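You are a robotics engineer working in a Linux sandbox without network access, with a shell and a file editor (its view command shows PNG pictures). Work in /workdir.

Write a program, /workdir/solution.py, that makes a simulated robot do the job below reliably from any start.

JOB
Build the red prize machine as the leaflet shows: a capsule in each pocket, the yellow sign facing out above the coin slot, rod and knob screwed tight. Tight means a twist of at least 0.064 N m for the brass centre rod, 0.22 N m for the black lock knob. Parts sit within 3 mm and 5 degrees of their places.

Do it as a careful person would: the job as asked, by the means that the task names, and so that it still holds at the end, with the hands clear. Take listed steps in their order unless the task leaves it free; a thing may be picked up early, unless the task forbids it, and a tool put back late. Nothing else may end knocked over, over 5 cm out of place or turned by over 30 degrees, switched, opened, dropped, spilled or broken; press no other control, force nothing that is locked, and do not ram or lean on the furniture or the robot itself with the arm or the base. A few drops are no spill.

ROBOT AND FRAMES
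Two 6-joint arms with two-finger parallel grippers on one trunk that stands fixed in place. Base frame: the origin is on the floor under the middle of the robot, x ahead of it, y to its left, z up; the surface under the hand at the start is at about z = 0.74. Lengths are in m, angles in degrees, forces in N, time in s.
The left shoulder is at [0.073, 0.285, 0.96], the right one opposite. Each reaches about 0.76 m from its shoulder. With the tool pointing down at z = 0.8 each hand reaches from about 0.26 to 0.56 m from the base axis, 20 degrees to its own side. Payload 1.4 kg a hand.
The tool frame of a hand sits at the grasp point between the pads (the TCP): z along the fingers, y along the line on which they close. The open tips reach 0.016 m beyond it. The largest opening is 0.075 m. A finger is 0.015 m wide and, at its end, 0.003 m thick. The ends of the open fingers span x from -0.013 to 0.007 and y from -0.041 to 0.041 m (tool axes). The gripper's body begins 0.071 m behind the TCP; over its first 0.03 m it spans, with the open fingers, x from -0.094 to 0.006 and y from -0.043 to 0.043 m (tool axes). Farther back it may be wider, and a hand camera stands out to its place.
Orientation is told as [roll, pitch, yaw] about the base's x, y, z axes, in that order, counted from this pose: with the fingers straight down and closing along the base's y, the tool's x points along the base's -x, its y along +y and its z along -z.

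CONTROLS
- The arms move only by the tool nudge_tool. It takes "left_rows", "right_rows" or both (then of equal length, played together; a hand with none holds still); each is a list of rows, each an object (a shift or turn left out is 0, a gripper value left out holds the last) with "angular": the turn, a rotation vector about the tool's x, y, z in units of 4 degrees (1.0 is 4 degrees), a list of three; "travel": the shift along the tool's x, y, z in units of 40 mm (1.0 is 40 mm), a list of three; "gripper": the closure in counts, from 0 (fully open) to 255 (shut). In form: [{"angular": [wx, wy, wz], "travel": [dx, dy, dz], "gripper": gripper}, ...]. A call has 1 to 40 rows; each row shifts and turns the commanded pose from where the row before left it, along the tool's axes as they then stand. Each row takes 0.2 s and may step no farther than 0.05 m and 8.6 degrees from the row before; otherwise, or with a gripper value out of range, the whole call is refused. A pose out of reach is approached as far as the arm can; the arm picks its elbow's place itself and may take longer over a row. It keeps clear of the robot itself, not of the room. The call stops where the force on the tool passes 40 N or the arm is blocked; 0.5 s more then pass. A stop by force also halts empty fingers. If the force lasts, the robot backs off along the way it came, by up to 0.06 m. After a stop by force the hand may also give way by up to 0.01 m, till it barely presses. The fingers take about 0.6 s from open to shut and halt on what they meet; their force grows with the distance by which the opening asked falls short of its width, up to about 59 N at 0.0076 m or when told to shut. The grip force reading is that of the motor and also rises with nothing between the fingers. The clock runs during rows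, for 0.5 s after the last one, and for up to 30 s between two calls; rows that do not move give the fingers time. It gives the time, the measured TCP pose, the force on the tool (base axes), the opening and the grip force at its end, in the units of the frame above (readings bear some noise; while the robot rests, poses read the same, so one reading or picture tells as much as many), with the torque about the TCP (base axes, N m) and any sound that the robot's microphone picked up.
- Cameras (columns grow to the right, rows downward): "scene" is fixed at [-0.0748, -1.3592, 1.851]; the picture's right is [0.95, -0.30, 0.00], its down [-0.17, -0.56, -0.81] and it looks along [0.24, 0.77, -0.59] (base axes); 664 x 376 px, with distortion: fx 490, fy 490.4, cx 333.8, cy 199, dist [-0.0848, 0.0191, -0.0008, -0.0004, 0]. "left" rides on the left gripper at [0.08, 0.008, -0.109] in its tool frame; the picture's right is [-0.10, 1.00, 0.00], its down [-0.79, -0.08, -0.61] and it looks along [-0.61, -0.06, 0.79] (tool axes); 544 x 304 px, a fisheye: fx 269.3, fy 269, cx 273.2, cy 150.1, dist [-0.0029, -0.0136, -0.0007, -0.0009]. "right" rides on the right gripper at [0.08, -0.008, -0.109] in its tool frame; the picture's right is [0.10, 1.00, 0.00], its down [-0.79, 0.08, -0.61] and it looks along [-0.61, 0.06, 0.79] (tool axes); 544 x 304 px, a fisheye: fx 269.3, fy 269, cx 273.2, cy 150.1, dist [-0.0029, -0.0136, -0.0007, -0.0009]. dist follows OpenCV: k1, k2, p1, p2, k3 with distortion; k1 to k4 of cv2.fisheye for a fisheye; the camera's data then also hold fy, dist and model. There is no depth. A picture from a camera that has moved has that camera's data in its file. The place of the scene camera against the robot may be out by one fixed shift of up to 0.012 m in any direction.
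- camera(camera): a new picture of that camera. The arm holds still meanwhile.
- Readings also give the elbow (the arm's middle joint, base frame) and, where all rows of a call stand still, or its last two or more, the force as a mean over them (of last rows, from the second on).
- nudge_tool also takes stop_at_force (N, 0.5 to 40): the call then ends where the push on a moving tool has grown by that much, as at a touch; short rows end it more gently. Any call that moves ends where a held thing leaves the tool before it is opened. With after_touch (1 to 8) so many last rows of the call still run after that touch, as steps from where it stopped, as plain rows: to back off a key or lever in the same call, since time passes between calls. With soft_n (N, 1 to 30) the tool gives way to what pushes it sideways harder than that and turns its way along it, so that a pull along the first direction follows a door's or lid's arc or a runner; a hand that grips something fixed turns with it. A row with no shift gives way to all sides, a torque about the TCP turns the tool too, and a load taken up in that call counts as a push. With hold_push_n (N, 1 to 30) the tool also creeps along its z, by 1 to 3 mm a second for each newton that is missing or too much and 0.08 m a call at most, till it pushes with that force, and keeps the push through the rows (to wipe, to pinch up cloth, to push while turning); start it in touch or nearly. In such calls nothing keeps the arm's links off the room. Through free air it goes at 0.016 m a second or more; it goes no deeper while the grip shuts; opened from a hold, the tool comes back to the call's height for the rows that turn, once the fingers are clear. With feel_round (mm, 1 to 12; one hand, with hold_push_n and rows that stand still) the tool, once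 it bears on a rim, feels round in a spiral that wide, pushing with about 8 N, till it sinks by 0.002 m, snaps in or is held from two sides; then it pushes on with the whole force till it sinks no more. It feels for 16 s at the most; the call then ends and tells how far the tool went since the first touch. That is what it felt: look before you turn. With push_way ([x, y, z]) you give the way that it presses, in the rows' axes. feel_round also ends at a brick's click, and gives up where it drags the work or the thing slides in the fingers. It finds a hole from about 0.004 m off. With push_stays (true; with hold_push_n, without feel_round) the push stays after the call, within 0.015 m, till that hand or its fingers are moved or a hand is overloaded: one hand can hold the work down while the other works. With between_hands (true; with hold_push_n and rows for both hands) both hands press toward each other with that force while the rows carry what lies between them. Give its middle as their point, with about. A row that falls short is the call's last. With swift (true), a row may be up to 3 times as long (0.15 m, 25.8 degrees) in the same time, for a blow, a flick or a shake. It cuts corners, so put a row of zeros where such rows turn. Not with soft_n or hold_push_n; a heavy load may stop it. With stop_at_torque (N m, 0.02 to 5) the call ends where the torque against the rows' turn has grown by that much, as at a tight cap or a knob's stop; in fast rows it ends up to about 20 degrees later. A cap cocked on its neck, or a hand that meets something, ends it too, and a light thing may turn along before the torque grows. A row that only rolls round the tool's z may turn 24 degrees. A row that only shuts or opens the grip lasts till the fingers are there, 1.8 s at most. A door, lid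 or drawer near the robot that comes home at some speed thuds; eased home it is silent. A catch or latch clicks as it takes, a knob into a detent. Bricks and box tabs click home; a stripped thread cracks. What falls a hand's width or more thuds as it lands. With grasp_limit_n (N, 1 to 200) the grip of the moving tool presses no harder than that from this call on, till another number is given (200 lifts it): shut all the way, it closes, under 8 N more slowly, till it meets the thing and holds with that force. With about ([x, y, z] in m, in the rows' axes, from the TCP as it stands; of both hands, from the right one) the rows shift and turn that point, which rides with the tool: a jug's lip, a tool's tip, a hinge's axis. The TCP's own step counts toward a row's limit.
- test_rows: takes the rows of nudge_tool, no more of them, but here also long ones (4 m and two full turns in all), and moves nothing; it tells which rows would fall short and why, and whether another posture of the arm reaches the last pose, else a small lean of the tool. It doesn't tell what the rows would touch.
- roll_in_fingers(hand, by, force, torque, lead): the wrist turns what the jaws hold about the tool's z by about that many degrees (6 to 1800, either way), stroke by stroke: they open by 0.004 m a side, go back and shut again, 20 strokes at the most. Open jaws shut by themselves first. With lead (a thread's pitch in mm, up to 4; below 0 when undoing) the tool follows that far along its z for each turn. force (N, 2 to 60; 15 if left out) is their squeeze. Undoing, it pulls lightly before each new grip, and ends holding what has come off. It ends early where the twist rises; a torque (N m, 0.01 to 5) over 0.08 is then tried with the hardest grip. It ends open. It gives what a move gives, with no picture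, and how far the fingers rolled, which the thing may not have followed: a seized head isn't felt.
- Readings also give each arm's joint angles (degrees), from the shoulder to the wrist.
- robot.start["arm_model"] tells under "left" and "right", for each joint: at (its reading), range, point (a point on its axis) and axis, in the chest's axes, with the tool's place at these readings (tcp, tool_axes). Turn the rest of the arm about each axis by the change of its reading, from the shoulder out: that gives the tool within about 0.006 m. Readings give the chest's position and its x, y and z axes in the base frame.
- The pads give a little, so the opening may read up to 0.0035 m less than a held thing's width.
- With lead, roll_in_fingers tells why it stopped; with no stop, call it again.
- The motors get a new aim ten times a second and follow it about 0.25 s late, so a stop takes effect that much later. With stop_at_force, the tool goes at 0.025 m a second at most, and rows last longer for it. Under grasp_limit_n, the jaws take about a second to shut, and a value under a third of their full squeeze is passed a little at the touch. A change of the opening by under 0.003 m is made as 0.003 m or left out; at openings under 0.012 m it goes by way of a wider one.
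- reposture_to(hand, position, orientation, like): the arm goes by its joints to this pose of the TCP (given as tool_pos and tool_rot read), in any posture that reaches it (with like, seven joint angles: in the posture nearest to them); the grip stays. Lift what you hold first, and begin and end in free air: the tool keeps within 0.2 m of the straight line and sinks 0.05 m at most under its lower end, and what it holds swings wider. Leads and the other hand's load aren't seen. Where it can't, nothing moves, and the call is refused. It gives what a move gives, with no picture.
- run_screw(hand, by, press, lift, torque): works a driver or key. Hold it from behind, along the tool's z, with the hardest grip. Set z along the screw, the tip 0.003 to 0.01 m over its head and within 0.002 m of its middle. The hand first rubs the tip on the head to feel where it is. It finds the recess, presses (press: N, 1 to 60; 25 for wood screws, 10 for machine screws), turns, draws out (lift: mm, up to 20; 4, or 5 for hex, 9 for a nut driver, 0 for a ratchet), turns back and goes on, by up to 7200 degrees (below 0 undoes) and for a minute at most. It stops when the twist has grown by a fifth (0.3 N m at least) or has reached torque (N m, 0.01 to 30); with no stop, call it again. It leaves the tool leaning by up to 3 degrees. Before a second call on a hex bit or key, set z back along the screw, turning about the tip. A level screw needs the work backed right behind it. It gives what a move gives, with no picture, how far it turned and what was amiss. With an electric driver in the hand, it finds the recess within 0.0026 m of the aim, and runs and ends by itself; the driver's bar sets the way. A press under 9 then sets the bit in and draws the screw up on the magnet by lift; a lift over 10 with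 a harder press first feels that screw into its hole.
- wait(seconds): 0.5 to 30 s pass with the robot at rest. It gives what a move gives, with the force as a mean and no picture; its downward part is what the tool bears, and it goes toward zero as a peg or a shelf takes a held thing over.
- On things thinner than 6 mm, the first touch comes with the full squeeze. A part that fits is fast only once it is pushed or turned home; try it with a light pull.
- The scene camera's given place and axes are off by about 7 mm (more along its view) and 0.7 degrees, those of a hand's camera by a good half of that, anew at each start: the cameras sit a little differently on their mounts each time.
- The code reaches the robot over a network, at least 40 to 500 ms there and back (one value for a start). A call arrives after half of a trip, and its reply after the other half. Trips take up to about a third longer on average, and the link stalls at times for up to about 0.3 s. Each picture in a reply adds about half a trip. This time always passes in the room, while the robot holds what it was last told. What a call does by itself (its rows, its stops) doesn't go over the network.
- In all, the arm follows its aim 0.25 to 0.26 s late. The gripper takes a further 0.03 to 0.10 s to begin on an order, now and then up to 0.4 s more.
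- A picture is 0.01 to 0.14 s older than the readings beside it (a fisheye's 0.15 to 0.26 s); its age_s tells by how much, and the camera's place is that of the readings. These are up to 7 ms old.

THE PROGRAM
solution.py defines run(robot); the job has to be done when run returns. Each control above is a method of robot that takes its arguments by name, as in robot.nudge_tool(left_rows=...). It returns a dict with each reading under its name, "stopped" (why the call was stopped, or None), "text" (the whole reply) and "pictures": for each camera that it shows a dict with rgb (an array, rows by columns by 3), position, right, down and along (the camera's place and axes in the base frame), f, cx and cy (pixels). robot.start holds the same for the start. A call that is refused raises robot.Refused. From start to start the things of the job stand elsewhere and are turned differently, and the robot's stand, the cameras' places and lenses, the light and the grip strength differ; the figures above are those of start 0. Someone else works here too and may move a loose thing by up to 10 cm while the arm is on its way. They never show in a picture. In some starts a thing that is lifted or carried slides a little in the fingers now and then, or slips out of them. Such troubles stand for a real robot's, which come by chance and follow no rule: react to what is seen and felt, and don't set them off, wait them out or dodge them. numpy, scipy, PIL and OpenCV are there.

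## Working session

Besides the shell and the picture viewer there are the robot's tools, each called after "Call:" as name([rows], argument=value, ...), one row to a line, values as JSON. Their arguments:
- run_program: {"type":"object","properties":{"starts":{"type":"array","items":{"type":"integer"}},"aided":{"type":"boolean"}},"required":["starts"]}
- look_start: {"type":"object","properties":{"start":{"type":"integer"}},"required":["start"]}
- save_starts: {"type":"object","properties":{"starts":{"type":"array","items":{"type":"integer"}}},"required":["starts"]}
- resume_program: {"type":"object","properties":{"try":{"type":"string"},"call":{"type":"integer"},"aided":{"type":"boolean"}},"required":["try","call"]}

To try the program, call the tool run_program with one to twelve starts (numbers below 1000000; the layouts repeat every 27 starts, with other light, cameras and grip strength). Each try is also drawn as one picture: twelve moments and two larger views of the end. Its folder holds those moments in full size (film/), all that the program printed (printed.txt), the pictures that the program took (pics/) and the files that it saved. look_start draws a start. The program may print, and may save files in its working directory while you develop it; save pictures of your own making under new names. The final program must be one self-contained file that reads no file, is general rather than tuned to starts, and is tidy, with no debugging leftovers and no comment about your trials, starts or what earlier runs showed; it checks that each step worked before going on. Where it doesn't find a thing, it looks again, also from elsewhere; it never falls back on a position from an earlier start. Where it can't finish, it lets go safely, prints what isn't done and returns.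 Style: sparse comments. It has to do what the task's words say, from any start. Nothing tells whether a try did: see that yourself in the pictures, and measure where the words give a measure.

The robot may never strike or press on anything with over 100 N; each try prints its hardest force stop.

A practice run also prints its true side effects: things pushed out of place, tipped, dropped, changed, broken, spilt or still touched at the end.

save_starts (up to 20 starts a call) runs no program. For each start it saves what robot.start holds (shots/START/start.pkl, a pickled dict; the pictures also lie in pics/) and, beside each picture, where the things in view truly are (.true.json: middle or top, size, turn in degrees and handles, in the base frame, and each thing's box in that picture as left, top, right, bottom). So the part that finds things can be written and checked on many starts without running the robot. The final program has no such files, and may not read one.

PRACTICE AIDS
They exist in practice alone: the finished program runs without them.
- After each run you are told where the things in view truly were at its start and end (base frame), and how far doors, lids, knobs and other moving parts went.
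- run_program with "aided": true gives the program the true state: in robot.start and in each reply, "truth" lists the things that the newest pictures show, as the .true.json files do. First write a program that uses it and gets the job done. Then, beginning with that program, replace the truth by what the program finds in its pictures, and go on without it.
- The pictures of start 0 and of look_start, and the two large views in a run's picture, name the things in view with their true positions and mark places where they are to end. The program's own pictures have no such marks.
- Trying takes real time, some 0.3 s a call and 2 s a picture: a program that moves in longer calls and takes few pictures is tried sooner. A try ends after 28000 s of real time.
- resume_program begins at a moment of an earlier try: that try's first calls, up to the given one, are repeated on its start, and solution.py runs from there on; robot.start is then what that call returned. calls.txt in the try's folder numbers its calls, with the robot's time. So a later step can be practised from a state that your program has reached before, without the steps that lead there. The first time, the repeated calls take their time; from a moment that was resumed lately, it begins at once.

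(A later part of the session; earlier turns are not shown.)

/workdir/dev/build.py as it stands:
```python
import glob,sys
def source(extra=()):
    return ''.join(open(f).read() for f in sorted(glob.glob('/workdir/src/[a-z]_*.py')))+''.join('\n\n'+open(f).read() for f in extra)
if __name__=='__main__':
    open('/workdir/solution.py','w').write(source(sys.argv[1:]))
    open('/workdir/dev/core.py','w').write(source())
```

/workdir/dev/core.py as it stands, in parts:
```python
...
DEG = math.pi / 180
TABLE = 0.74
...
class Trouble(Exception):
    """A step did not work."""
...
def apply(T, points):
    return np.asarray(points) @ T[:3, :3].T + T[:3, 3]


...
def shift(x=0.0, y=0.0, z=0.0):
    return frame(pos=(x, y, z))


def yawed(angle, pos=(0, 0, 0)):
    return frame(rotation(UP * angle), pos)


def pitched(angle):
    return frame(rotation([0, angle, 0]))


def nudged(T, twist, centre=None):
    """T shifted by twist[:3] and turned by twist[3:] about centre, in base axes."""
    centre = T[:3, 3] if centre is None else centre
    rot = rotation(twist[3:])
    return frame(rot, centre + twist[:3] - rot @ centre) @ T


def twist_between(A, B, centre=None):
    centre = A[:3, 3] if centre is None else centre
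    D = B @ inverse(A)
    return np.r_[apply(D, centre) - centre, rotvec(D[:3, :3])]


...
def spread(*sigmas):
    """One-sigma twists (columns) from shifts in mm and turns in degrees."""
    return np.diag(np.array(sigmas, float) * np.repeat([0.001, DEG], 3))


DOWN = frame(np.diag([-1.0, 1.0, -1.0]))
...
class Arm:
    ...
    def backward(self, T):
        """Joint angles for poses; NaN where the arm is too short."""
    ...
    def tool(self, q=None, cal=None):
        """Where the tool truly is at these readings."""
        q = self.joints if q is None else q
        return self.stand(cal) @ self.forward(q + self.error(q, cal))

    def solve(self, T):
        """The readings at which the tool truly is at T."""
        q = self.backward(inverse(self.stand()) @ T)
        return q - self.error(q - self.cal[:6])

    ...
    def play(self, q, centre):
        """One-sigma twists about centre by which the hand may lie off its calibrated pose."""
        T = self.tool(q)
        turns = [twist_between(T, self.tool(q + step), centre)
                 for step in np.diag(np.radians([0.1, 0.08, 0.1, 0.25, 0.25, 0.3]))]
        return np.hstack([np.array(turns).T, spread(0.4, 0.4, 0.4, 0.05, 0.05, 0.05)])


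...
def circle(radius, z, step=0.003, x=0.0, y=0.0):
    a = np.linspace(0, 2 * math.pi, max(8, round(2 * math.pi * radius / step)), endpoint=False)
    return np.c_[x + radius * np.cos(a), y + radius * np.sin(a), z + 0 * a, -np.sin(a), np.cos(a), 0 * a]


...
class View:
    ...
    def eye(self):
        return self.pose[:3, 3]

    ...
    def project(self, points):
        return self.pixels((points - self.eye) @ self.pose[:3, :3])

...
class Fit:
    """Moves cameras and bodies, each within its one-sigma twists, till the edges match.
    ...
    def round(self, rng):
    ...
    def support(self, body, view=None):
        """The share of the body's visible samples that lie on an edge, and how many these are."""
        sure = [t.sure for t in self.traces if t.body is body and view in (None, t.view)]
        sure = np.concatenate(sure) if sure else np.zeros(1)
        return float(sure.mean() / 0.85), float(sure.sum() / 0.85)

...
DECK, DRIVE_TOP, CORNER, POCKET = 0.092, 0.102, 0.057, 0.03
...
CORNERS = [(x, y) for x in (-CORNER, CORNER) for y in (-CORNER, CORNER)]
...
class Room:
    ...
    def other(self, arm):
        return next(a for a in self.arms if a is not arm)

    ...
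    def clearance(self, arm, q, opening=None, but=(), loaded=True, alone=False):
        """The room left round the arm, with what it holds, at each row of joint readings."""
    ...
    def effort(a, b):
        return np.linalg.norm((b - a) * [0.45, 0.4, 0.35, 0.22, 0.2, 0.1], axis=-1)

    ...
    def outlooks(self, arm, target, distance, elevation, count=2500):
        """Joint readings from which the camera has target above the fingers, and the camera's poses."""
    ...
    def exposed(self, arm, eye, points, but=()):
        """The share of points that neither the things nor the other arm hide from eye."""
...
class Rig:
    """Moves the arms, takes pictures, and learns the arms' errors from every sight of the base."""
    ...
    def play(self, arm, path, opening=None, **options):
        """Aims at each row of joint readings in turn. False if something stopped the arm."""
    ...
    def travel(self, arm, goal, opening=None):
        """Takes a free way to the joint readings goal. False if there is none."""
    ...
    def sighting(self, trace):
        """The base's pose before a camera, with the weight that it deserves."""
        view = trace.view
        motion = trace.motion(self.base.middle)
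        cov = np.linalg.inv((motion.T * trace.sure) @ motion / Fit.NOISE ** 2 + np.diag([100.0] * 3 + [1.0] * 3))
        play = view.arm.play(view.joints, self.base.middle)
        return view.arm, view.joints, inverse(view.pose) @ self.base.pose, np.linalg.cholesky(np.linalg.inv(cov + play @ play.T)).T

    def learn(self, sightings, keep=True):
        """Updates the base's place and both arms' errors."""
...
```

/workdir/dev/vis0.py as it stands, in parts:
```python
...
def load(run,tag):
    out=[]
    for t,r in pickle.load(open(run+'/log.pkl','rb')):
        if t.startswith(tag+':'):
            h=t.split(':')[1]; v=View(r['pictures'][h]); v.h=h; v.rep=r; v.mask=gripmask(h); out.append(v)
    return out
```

View /tmp/a.png

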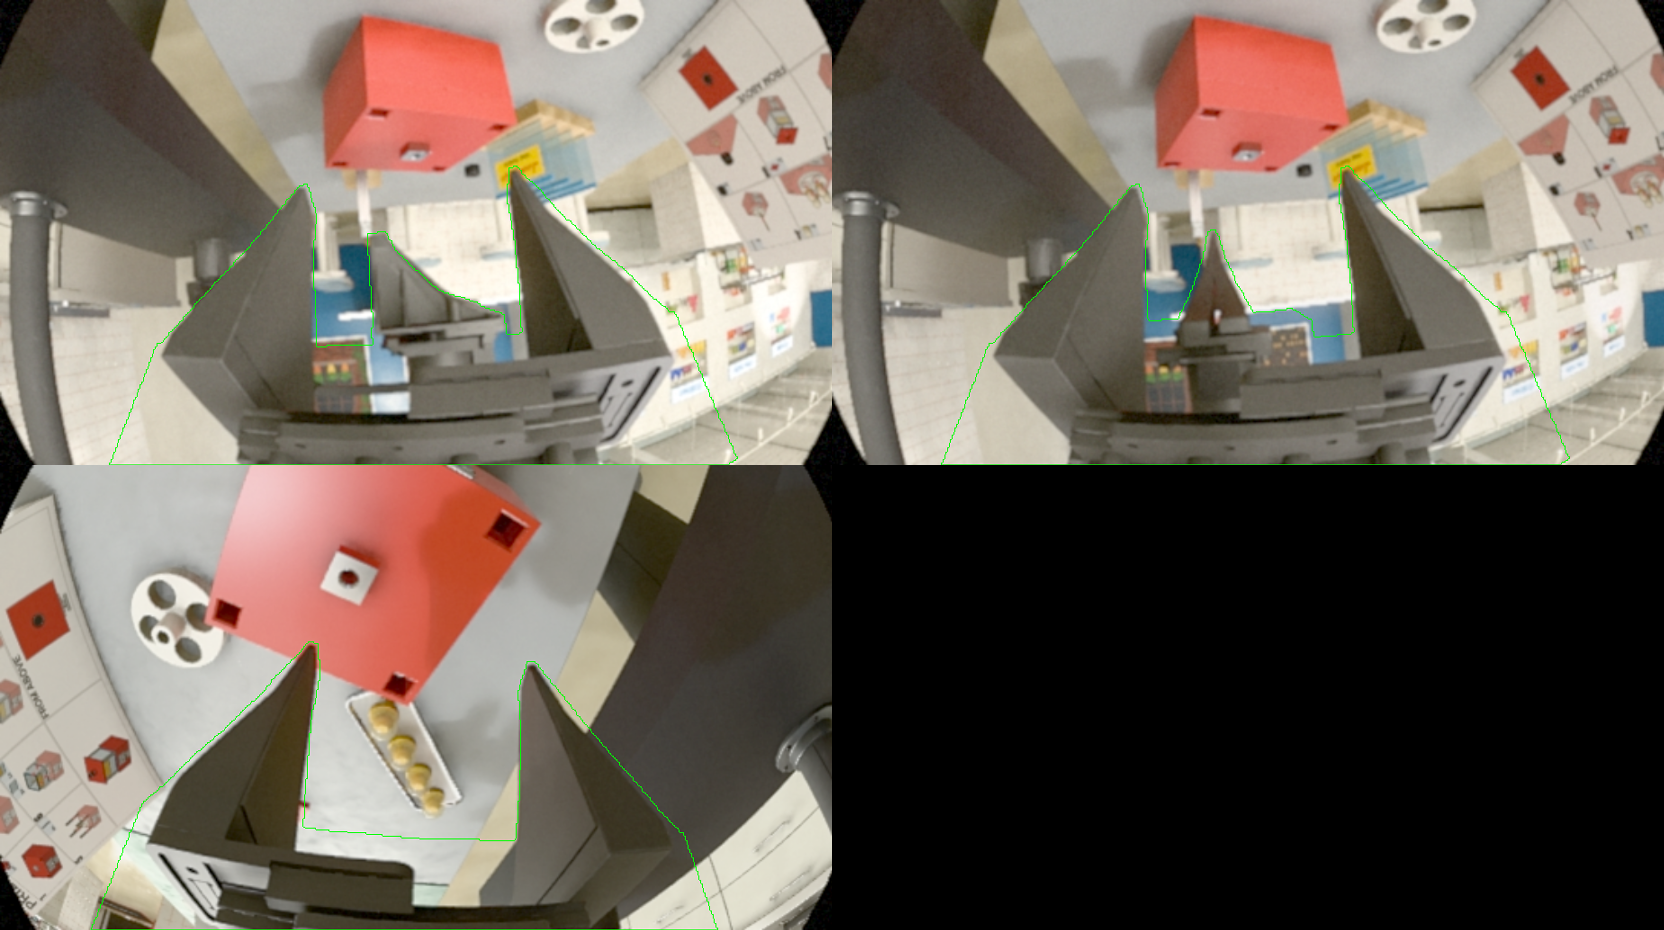

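```bash
cd /workdir; export OPENBLAS_NUM_THREADS=1; cat >> src/f_rig.py <<'E'

    def park(self, arm):
        for y in (0.45, 0.36):
            if self.travel(arm, arm.backward(shift(0.27, y * arm.side, 1.03) @ pitched(-15 * DEG) @ DOWN)):
                return

    def look(self, arm, points, distance=(0.17, 0.24), elevation=(50, 85), liking=None, but=(), share=0.9):
        """Brings the camera to where it sees points, and takes a picture. None if it cannot."""
        q, cameras = self.room.outlooks(arm, points.mean(0), distance, elevation)
        merit = -self.room.effort(q, arm.joints) + (liking(q, cameras) if liking else 0)
        tries = 0
        for some in np.array_split(np.argsort(-merit), 1 + len(q) // 20):
            for i in some[self.room.clearance(arm, q[some]) > 0.018] if len(some) else ():
                if tries < 5 and self.room.exposed(arm, cameras[i, :3, 3], points, but) >= share:
                    tries += 1
                    if self.travel(arm, q[i]):
                        return self.view(arm)
        return None

    def calibrate(self):
        sightings = []
        for arm in self.arms:
            self.park(self.room.other(arm))
            used = []

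            def unlike(q, cameras):
                if len(used) < 2:
                    return -3 * np.linalg.norm(cameras[:, :3, 3] - self.base.middle, axis=1)
                return np.linalg.norm((q[:, None] - used) * [1, 1, 1, 1, 1.3, 0.5], axis=-1).min(1)

            for _ in range(18):
                deck = apply(self.base.pose, [(x, y, DECK + 0.001) for x, y in CORNERS])
                view = self.look(arm, deck, (0.2, 0.42), (35, 85), unlike, share=0.5)
                if view is None:
                    continue
                if len(used) < 4:
                    Fit([view], [self.base], {view: spread(8, 8, 8, 3, 3, 3)})
                fit = Fit([view], [self.base], {view: spread(4, 4, 4, 1.2, 1.2, 1.2)})
                share, count = fit.support(self.base)
                if share > 0.7 and count > 80:
                    used.append(view.joints)
                    sightings.append(self.sighting(fit.traces[0]))
                    self.learn(sightings, keep=False)
                if len(used) == 9:
                    break
            if len(used) < 5:
                raise Trouble(f"the {arm.name} hand got no good look at the base")
        self.learn(sightings)
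        self.calibrated = True
E
cat > dev/devlib.py <<'E'
# ---- dev only
import pickle, time, sys, traceback, copyreg, io
np.set_printoptions(suppress=True, linewidth=200, precision=2)
MMDEG = np.repeat([1e3, 1 / DEG], 3)
class Spy:
    def __init__(s, robot, n=0):
        s.r = robot; s.start = robot.start; s.Refused = robot.Refused; s.n = n; s.truth = {}; s.last = robot.start; s.note(robot.start)
    def note(s, rep):
        t = rep.get('truth')
        if t: s.truth = t['things'] if isinstance(t, dict) else t
    def __getattr__(s, k):
        f = getattr(s.r, k)
        def g(**kw):
            s.n += 1
            rep = f(**kw); s.note(rep)
            if k != 'camera':
                s.last = rep
                ex = [l for l in rep['text'].split('\n') if l and not l.startswith(('left_', 'right_', 'chest', 'time', 'truth'))]
                if ex or rep['stopped']: print(f'  #{s.n}', k, rep['stopped'], ' | '.join(ex)[:330])
            return rep
        return g
SHAPES = {k: v for k, v in globals().items() if isinstance(v, Shape)}
class P_(pickle.Pickler):
    def persistent_id(s, o):
        if isinstance(o, Spy): return ('spy', 0)
        if isinstance(o, Shape):
            for k, v in SHAPES.items():
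                if v is o: return ('shape', k)
        if isinstance(o, type) and globals().get(o.__name__) is o: return ('cls', o.__name__)
    def reducer_override(s, o):
        if globals().get(type(o).__name__) is type(o) and not isinstance(o, (Spy, BaseException)) and hasattr(o, '__dict__'): return copyreg._reconstructor, (type(o), object, None), o.__dict__
        return NotImplemented
class U_(pickle.Unpickler):
    spy = None
    def persistent_load(s, p): return s.spy if p[0] == 'spy' else globals()[p[1]]
def dump(o, name):
    with open(name, 'wb') as f: P_(f).dump(o)
def undump(name, spy=None):
    u = U_(open(name, 'rb')); u.spy = spy
    return u.load()
def checkpoint(o, spy, tag):
    dump((spy.n, o), f'ck_{tag}.pkl'); print(f'[ck {tag} call {spy.n} t={spy.last["time_s"]:.0f} cpu={time.process_time():.0f}]')
def restore(robot, path):
    spy = Spy(robot); spy.n, o = undump(path, spy)
    return spy, o
def things(spy, name): return [t for t in spy.truth if name in t['name']]
def tpose(t): 
    T = yawed(t['yaw'] * DEG, (*t['centre'][:2], t['foot_top_z'][0]))
    return T @ shift(y=0.011) if 'base' in t['name'] else T
def paint(fit, name, sc=2):
    ims = []
    for v in fit.views:
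        im = cv2.resize(v.rgb[:, :, ::-1], None, fx=sc, fy=sc, interpolation=cv2.INTER_CUBIC)
        for t in fit.traces:
            if t.view is v:
                for u, s in zip(v.project(apply(t.body.pose, t.local)), t.sure): cv2.circle(im, tuple(int(round(a)) for a in (u + .5) * sc - .5), 1, (0, 255, 0) if s > .4 else (255, 0, 255), -1)
        ims.append(im)
    cv2.imwrite(name, np.hstack(ims))
E
cat > dev/x1.py <<'E'
def run(robot):
    print(os.getcwd(), os.path.exists('/workdir/dev/core.py'))
    spy = Spy(robot); rig = Rig(spy)
    rig.base.pose = tpose(things(spy, 'base')[0]) @ shift(0.01, 0.01); rig.room.bodies.append(rig.base); rig.room.floor = 0.89
    rig.calibrate()
    for a in rig.arms: print(a.cal / np.r_[[DEG] * 9, [1e-3] * 3, [DEG] * 3, [1e-3] * 3, [DEG] * 2])
    print(np.sqrt(np.diag(rig.doubt))[3:23] / np.r_[[DEG] * 9, [1e-3] * 3, [DEG] * 3, [1e-3] * 3, [DEG] * 2], rig.base.pos * 1e3)
    rig.park(rig.left)
    checkpoint(rig, spy, 'cal')
    arm = rig.right; rng = np.random.default_rng(0)
    T0 = yawed(40 * DEG, (0.38, -0.08, 0.95)) @ pitched(-20 * DEG) @ DOWN
    rig.travel(arm, arm.solve(T0))
    D = np.radians([.2, .5, .6, .35, .3, .3])
    for name, amp in [('none', [0]), ('a', [2, -1.8, 1.6, -1.4, 1.2, -1, .8, -.6, .4, 0]), ('b', np.repeat([1.6, -1.4, 1.2, -1, .8, -.6, .4, -.2], 2).tolist() + [0]), ('c', (np.linspace(3, 0, 24) * (-1) ** np.arange(24)).tolist()), ('d', np.repeat(np.linspace(1.8, 0, 16) * (-1) ** np.arange(16), 2).tolist())]:
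        E = []
        for k in range(8):
            q = arm.solve(nudged(T0, np.r_[rng.normal(0, .004, 3), rng.normal(0, .01, 3)]))
            rig.play(arm, [q] + [q + D * a for a in amp]); E.append(np.r_[(arm.joints - q) / DEG, twist_between(arm.tool(q), arm.tool())[:3] * 1e3])
        print(name, np.mean(E, 0), np.std(E, 0))
    q = arm.aim.copy()
    for j in range(6):
        out = []
        for a in [4, 3, 2, 1, 0, -.25, -.5, -.75, -1, -1.25, -1.5, -1.75, -2]:
            rig.play(arm, [q + D * a * np.eye(6)[j]]); out.append((arm.joints - q)[j] / DEG)
        print(j, np.array(out))
E
python3 dev/build.py dev/devlib.py dev/x1.py
```

```text
(no output)
```

Call:
run_program(starts=[0], aided=true)

```text
start 0: the program crashed; ended at 189 s after 70 calls; force stops 0; side effects: none; picture: runs/007_start0/film.png
truly, at the start (base frame, m): prize machine base middle [0.36, -0.057, 0.791], turned -20.0 degrees; pocket wheel middle [0.53, 0.053, 0.758], turned -73.0 degrees; yellow capsule middle [0.265, 0.257, 0.76], turned -61.0 degrees; yellow capsule middle [0.288, 0.216, 0.76], turned -61.0 degrees; yellow capsule middle [0.311, 0.175, 0.76], turned -61.0 degrees; yellow capsule middle [0.334, 0.134, 0.76], turned -61.0 degrees; corner post middle [0.311, -0.196, 0.807], turned -90.0 degrees; corner post middle [0.311, -0.232, 0.807], turned -90.0 degrees; corner post middle [0.311, -0.268, 0.807], turned -90.0 degrees; corner post middle [0.311, -0.304, 0.807], turned -90.0 degrees; sign pane middle [0.523, -0.191, 0.795], turned -118.0 degrees; plain pane middle [0.554, -0.207, 0.795], turned -118.0 degrees; plain pane middle [0.586, -0.224, 0.795], turned -118.0 degrees; plain pane middle [0.618, -0.241, 0.795], turned -118.0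 degrees; prize machine lid middle [0.503, 0.358, 0.754], turned -21.0 degrees; brass centre rod middle [0.311, -0.34, 0.811], turned -90.0 degrees
truly, at the end (base frame, m): prize machine base middle [0.36, -0.057, 0.791], turned -20.0 degrees; pocket wheel middle [0.53, 0.053, 0.758], turned -73.0 degrees; yellow capsule middle [0.265, 0.257, 0.76], turned -61.0 degrees; yellow capsule middle [0.288, 0.216, 0.76], turned -61.0 degrees; yellow capsule middle [0.311, 0.175, 0.76], turned -61.0 degrees; yellow capsule middle [0.334, 0.134, 0.76], turned -61.0 degrees; corner post middle [0.311, -0.196, 0.807], turned -90.0 degrees; corner post middle [0.311, -0.232, 0.807], turned -90.0 degrees; corner post middle [0.311, -0.268, 0.807], turned -90.0 degrees; corner post middle [0.311, -0.304, 0.807], turned -90.0 degrees; sign pane middle [0.523, -0.191, 0.795], turned -118.0 degrees; plain pane middle [0.554, -0.207, 0.795], turned -118.0 degrees; plain pane middle [0.586, -0.224, 0.795], turned -118.0 degrees; plain pane middle [0.618, -0.241, 0.795], turned -118.0 degrees; prize machine lid middle [0.503, 0.358, 0.754], turned -21.0 degrees; brass centre rod middle [0.311, -0.34, 0.811], turned -90.0 degrees
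ow a turn about the tool's z of: [120.0, -120.0]
  #55 nudge_tool None right joints allow a turn about the tool's z of: [120.0, -120.0]
  #56 nudge_tool None right joints allow a turn about the tool's z of: [120.0, -120.0]
  #57 nudge_tool None right joints allow a turn about the tool's z of: [120.0, -120.0]
a [ 0.08  0.09  0.02  0.18  0.06  0.06 -0.92 -0.14 -0.81] [0.1  0.18 0.17 0.08 0.14 0.11 0.51 0.52 0.79]
  #58 nudge_tool None right joints allow a turn about the tool's z of: [120.0, -120.0]
  #59 nudge_tool None right joints allow a turn about the tool's z of: [120.0, -120.0]
  #60 nudge_tool None right joints allow a turn about the tool's z of: [120.0, -120.0]
  #61 nudge_tool None right joints allow a turn about the tool's z of: [120.0, -120.0]
  #62 nudge_tool None right joints allow a turn about the tool's z of: [120.0, -120.0]
  #63 nudge_tool None right joints allow a turn about the tool's z of: [120.0, -120.0]
  #64 nudge_tool None right joints allow a turn about the tool's z of: [120.0, -120.0]
  #65 nudge_tool None right joints allow a turn about the tool's z of: [120.0, -120.0]
b [ 0.03  0.04  0.04  0.12  0.01  0.12 -0.72 -0.17 -0.53] [0.06 0.07 0.15 0.09 0.07 0.09 0.39 0.63 0.9 ]
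  #66 nudge_tool None right joints allow a turn about the tool's z of: [120.0, -120.0]
  #67 nudge_tool None right joints allow a turn about the tool's z of: [120.0, -120.0]
  #68 nudge_tool None right joints allow a turn about the tool's z of: [120.0, -120.0]
  #69 nudge_tool None right joints allow a turn about the tool's z of: [120.0, -120.0]
Traceback (most recent call last):
  File "solution.py", line 1049, in run
    rig.play(arm, [q] + [q + D * a for a in amp]); E.append(np.r_[(arm.joints - q) / DEG, twist_between(arm.tool(q), arm.tool())[:3] * 1e3])
    ~~~~~~~~^^^^^^^^^^^^^^^^^^^^^^^^^^^^^^^^^^^^^
  File "solution.py", line 833, in play
    reply = self.robot.nudge_tool(**{arm.name + "_rows": rows[first:first + 40]}, **options)
  File "solution.py", line 986, in g
    rep = f(**kw); s.note(rep)
Refused: row 3 steps farther than a row can; nothing moved
```

```bash
cd /workdir; grep -v 'joints allow' runs/007_start0/printed.txt | head -20 | cut -c1-250; head -8 runs/007_start0/calls.txt | cut -c1-200; grep -n '' runs/007_start0/calls.txt | sed -n 39,44p | cut -c1-150; ls runs/007_start0; sed -i "s/'time', 'truth'))/'time', 'truth', 'left joints', 'right joints'))/" dev/devlib.py
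```

```text
/workdir/runs/007_start0 True
[-0.39  0.49 -0.42 -1.25 -2.7   0.53  0.13  0.39  0.18  2.8   1.23 -3.22 -0.03  0.19  0.07 -1.87  0.77 -0.02 -0.14 -0.31]
[ 0.07 -0.41  0.94 -3.51 -2.96 -4.45  0.66  0.51  0.21 -0.35 -0.54  0.99 -0.02 -0.1  -0.1   1.87 -0.77  3.3  -0.53 -0.33]
[0.64 0.3  0.37 0.37 0.16 0.36 0.22 0.28 0.21 0.78 0.76 0.99 0.1  0.2  0.24 7.81 5.01 1.83 0.19 0.23] [372.51 -42.7  740.  ]
[ck cal call 40 t=98 cpu=6]
none [ 0.11  0.09 -0.07  0.09  0.05  0.15 -0.48  0.55 -0.29] [0.2  0.29 0.29 0.27 0.3  0.33 0.63 0.82 1.24]
a [ 0.08  0.09  0.02  0.18  0.06  0.06 -0.92 -0.14 -0.81] [0.1  0.18 0.17 0.08 0.14 0.11 0.51 0.52 0.79]
b [ 0.03  0.04  0.04  0.12  0.01  0.12 -0.72 -0.17 -0.53] [0.06 0.07 0.15 0.09 0.07 0.09 0.39 0.63 0.9 ]
Traceback (most recent call last):
  File "solution.py", line 1049, in run
    rig.play(arm, [q] + [q + D * a for a in amp]); E.append(np.r_[(arm.joints - q) / DEG, twist_between(arm.tool(q), arm.tool())[:3] * 1e3])
    ~~~~~~~~^^^^^^^^^^^^^^^^^^^^^^^^^^^^^^^^^^^^^
  File "solution.py", line 833, in play
    reply = self.robot.nudge_tool(**{arm.name + "_rows": rows[first:first + 40]}, **options)
  File "solution.py", line 986, in g
    rep = f(**kw); s.note(rep)
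1 2.0 s nudge_tool
2 4.6 s nudge_tool
3 4.7 s camera
4 6.6 s nudge_tool
5 6.7 s camera
6 15.2 s nudge_tool
7 15.3 s camera
8 18.3 s nudge_tool
39:39 95.8 s camera
40:40 97.6 s nudge_tool
41:41 103.0 s nudge_tool
42:42 104.0 s nudge_tool
43:43 105.0 s nudge_tool
44:44 106.0 s nudge_tool
calls.txt
ck_cal.pkl
film
film.png
pics
printed.txt
solution.py
```

```bash
cd /workdir; cat > dev/x2.py <<'E'
def run(robot):
    spy, rig = restore(robot, '/workdir/runs/007_start0/ck_cal.pkl')
    arm = rig.right; rng = np.random.default_rng(0)
    T0 = yawed(40 * DEG, (0.38, -0.08, 0.95)) @ pitched(-20 * DEG) @ DOWN
    rig.travel(arm, arm.solve(T0))
    D = np.radians([.2, .5, .6, .35, .3, .3])
    def dith(a, n, rep): return np.repeat(np.linspace(a, 0, n) * (-1) ** np.arange(n), rep).tolist()
    S = np.array([1, 1, -1, 1, 1, 1])
    for name, amp in [('c', dith(1.8, 24, 1)), ('d', dith(1.5, 16, 2)), ('e', dith(1.3, 10, 3))]:
        E = []
        for k in range(8):
            q = arm.solve(nudged(T0, np.r_[rng.normal(0, .004, 3), rng.normal(0, .01, 3)]))
            rig.play(arm, [q] + [q + D * S * a for a in amp]); E.append(np.r_[(arm.joints - q) / DEG, twist_between(arm.tool(q), arm.tool())[:3] * 1e3])
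        print(name, np.mean(E, 0), np.std(E, 0))
    q = arm.aim.copy()
    for j in range(6):
        out = []
        rig.play(arm, [q + D * a * np.eye(6)[j] for a in (2, 4)])
        for a in [3, 2, 1.5, 1, 0.5, 0, -.25, -.5, -.75, -1, -1.25, -1.5, -1.75, -2]:
            rig.play(arm, [q + D * a * np.eye(6)[j]]); out.append((arm.joints - q)[j] / D[j])
        print(j, np.array(out))
    # drag the base by its drive
    rig.room.floor = TABLE
    G = rig.base.pose @ yawed(math.pi / 2, (0, 0, DECK + 0.0175)) @ pitched(-10 * DEG) @ DOWN
    rig.travel(arm, arm.solve(shift(z=0.04) @ G), opening=0.04)
    def line_(T0, T1, n, **kw):
        tw = twist_between(T0, T1); return rig.play(arm, [arm.solve(nudged(T0, tw * i / n)) for i in range(1, n + 1)], **kw)
    line_(shift(z=0.04) @ G, G, 5); print('err', twist_between(G, arm.tool()) * MMDEG, arm.force)
    rig.play(arm, [arm.aim], opening=0); print('w', arm.opening, spy.last['right_grip_force'], arm.force)
    rig.view(arm)
    for k in range(4):
        G1 = shift(x=-0.01) @ G; line_(G, G1, 3); G = G1; print('drag', twist_between(G, arm.tool()) * MMDEG, arm.force, spy.last['right_moment'], arm.opening)
    for k in range(4):
        G1 = nudged(G, np.r_[0, 0, 0, 0, 0, 12 * DEG]); line_(G, G1, 4); G = G1; print('turn', twist_between(G, arm.tool()) * MMDEG, arm.force, spy.last['right_moment'], arm.opening)
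    for k in range(3):
        G1 = shift(z=0.006) @ G; line_(G, G1, 3); G = G1; print('lift', twist_between(G, arm.tool()) * MMDEG, arm.force, spy.last['right_moment'], arm.opening)
        rig.view(arm); print(things(spy, 'base'))
    for k in range(3):
        G1 = shift(y=0.012) @ G; line_(G, G1, 3); G = G1; print('carry', twist_between(G, arm.tool()) * MMDEG, arm.force, spy.last['right_moment'], arm.opening)
    G1 = shift(z=-0.018) @ G; line_(G, G1, 6); G = G1
    rig.play(arm, [arm.aim], opening=0.04); line_(G, shift(z=0.05) @ G, 3); rig.view(arm)
E
python3 dev/build.py dev/devlib.py dev/x2.py
```

```text
(no output)
```

Call:
resume_program(try="007_start0", call=40, aided=true)

```text
start 0: the program ran to its end; ended at 358 s after 140 calls; force stops 0; side effects: none; picture: runs/008_start0/film.png
truly, at the start (base frame, m): prize machine base middle [0.36, -0.057, 0.791], turned -20.0 degrees; pocket wheel middle [0.53, 0.053, 0.758], turned -73.0 degrees; yellow capsule middle [0.265, 0.257, 0.76], turned -61.0 degrees; yellow capsule middle [0.288, 0.216, 0.76], turned -61.0 degrees; yellow capsule middle [0.311, 0.175, 0.76], turned -61.0 degrees; yellow capsule middle [0.334, 0.134, 0.76], turned -61.0 degrees; corner post middle [0.311, -0.196, 0.807], turned -90.0 degrees; corner post middle [0.311, -0.232, 0.807], turned -90.0 degrees; corner post middle [0.311, -0.268, 0.807], turned -90.0 degrees; corner post middle [0.311, -0.304, 0.807], turned -90.0 degrees; sign pane middle [0.523, -0.191, 0.795], turned -118.0 degrees; plain pane middle [0.554, -0.207, 0.795], turned -118.0 degrees; plain pane middle [0.586, -0.224, 0.795], turned -118.0 degrees; plain pane middle [0.618, -0.241, 0.795], turned -118.0 degrees; prize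 machine lid middle [0.503, 0.358, 0.754], turned -21.0 degrees; brass centre rod middle [0.311, -0.34, 0.811], turned -90.0 degrees
truly, at the end (base frame, m): prize machine base middle [0.344, -0.034, 0.791], turned 29.0 degrees; pocket wheel middle [0.53, 0.053, 0.758], turned -73.0 degrees; yellow capsule middle [0.265, 0.257, 0.76], turned -61.0 degrees; yellow capsule middle [0.288, 0.216, 0.76], turned -61.0 degrees; yellow capsule middle [0.311, 0.175, 0.76], turned -61.0 degrees; yellow capsule middle [0.334, 0.134, 0.76], turned -61.0 degrees; corner post middle [0.311, -0.196, 0.807], turned -90.0 degrees; corner post middle [0.311, -0.232, 0.807], turned -90.0 degrees; corner post middle [0.311, -0.268, 0.807], turned -90.0 degrees; corner post middle [0.311, -0.304, 0.807], turned -90.0 degrees; sign pane middle [0.523, -0.191, 0.795], turned -118.0 degrees; plain pane middle [0.554, -0.207, 0.795], turned -118.0 degrees; plain pane middle [0.586, -0.224, 0.795], turned -118.0 degrees; plain pane middle [0.618, -0.241, 0.795], turned -118.0 degrees; prize machine lid middle [0.503, 0.358, 0.754], turned -21.0 degrees; brass centre rod middle [0.311, -0.34, 0.811], turned -90.0 degrees
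d [-0.03 -0.03  0.03  0.07  0.1   0.   -0.03 -0.65  0.03] [0.05 0.1  0.07 0.1  0.08 0.07 0.36 0.33 0.58]
e [-0.07  0.06 -0.11  0.18 -0.04 -0.03  0.03 -0.46  0.04] [0.08 0.11 0.17 0.13 0.13 0.11 0.31 0.32 0.85]
0 [ 2.49  1.79  1.47  1.3   1.5   0.63  0.63  0.63 -0.24 -0.19 -0.19 -0.58 -1.51 -1.51]
1 [ 3.65  3.13  2.61  2.02  1.47  1.04  0.33  0.47 -0.33 -0.16 -0.16 -0.82 -0.64 -0.8 ]
2 [ 2.33  2.19  1.88  1.1   0.51 -0.48 -0.89 -1.22 -1.43 -1.38 -1.73 -1.81 -1.74 -2.21]
3 [ 3.34  3.6   2.39  2.72  0.76  1.06  1.07  1.07  1.3   1.18 -0.43 -1.02 -1.01 -0.78]
4 [ 3.17  2.83  1.82  2.17  2.17  0.15  0.52  0.6   0.55  0.55  0.29  0.27  0.27 -1.25]
5 [ 3.32  1.31  1.42  1.49  1.49  0.33  0.47  0.47  0.58  0.22 -1.09 -1.09 -1.09 -1.09]
err [ 1.09 -0.38  4.05 -0.19 -0.28 -0.39] [0.6 0.6 0.4]
w 0.022 58.7 [ 1.3 -0.2  5.8]
drag [ 8.81 -0.21  3.2   0.69 -1.01  0.09] [3.6 0.5 4.6] [0.13, 0.3, 0.16] 0.022
drag [17.44 -0.04  2.93  0.93 -2.7   0.06] [ 5.5 -0.6  2.4] [0.15, 0.33, 0.19] 0.022
drag [26.06 -0.27  2.64  0.74 -4.4  -0.03] [ 6.2 -0.8  0. ] [0.22, 0.2, 0.12] 0.022
drag [34.87 -0.91  2.8   0.65 -6.35 -0.17] [ 7.1 -0.5 -0.8] [0.09, 0.1, 0.19] 0.0221
turn [32.87  3.53  2.87  1.82 -6.17 -4.7 ] [5.7 0.5 0. ] [0.16, -0.1, -0.5] 0.0221
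turn [28.4  10.27  2.93  3.23 -5.13 -4.82] [ 5.3  1.3 -1.8] [0.03, 0.17, -0.76] 0.0221
turn [23.29 14.39  2.98  3.89 -4.29 -4.33] [4.5 2.4 0.9] [-0.09, 0.13, -0.53] 0.0221
turn [19.73 16.43  2.94  4.32 -3.5  -4.59] [2.7 3.9 0.8] [-0.14, 0.26, -0.83] 0.0221
lift [17.66 17.08 -2.52  4.29 -3.05 -2.33] [  3.    3.5 -10.4] [0.07, -0.03, -0.43] 0.022
[{'name': 'prize machine base', 'centre': [0.349, -0.035, 0.791], 'size': [0.14, 0.162, 0.102], 'yaw': 25.0, 'tilt': 0, 'foot_top_z': [0.74, 0.842]}]
lift [14.99 17.61 -7.9   4.22 -2.59 -0.56] [ 2.   4.1 -9.1] [-0.12, 0.11, -0.14] 0.022
[{'name': 'prize machine base', 'centre': [0.346, -0.034, 0.791], 'size': [0.14, 0.162, 0.102], 'yaw': 27.0, 'tilt': 0, 'foot_top_z': [0.74, 0.842]}]
lift [ 13.47  17.39 -13.97   4.14  -2.13   0.7 ] [  2.7   3.3 -11.2] [-0.07, 0.01, -0.04] 0.022
[{'name': 'prize machine base', 'centre': [0.344, -0.034, 0.791], 'size': [0.14, 0.162, 0.102], 'yaw': 29.0, 'tilt': 0, 'foot_top_z': [0.74, 0.842]}]
carry [ 12.46   7.58 -13.76   2.01  -1.53   0.68] [ 3.5 -0.1 -6.5] [0.04, 0.1, -0.03] 0.022
carry [ 12.    -2.98 -13.39  -0.23  -1.63   0.63] [ 1.6 -1.7 -9. ] [0.05, -0.23, 0.09] 0.022
carry [ 12.25 -13.06 -13.27  -2.51  -1.62   0.56] [ 2.1 -3.  -7.8] [0.02, -0.01, 0.32] 0.022
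```

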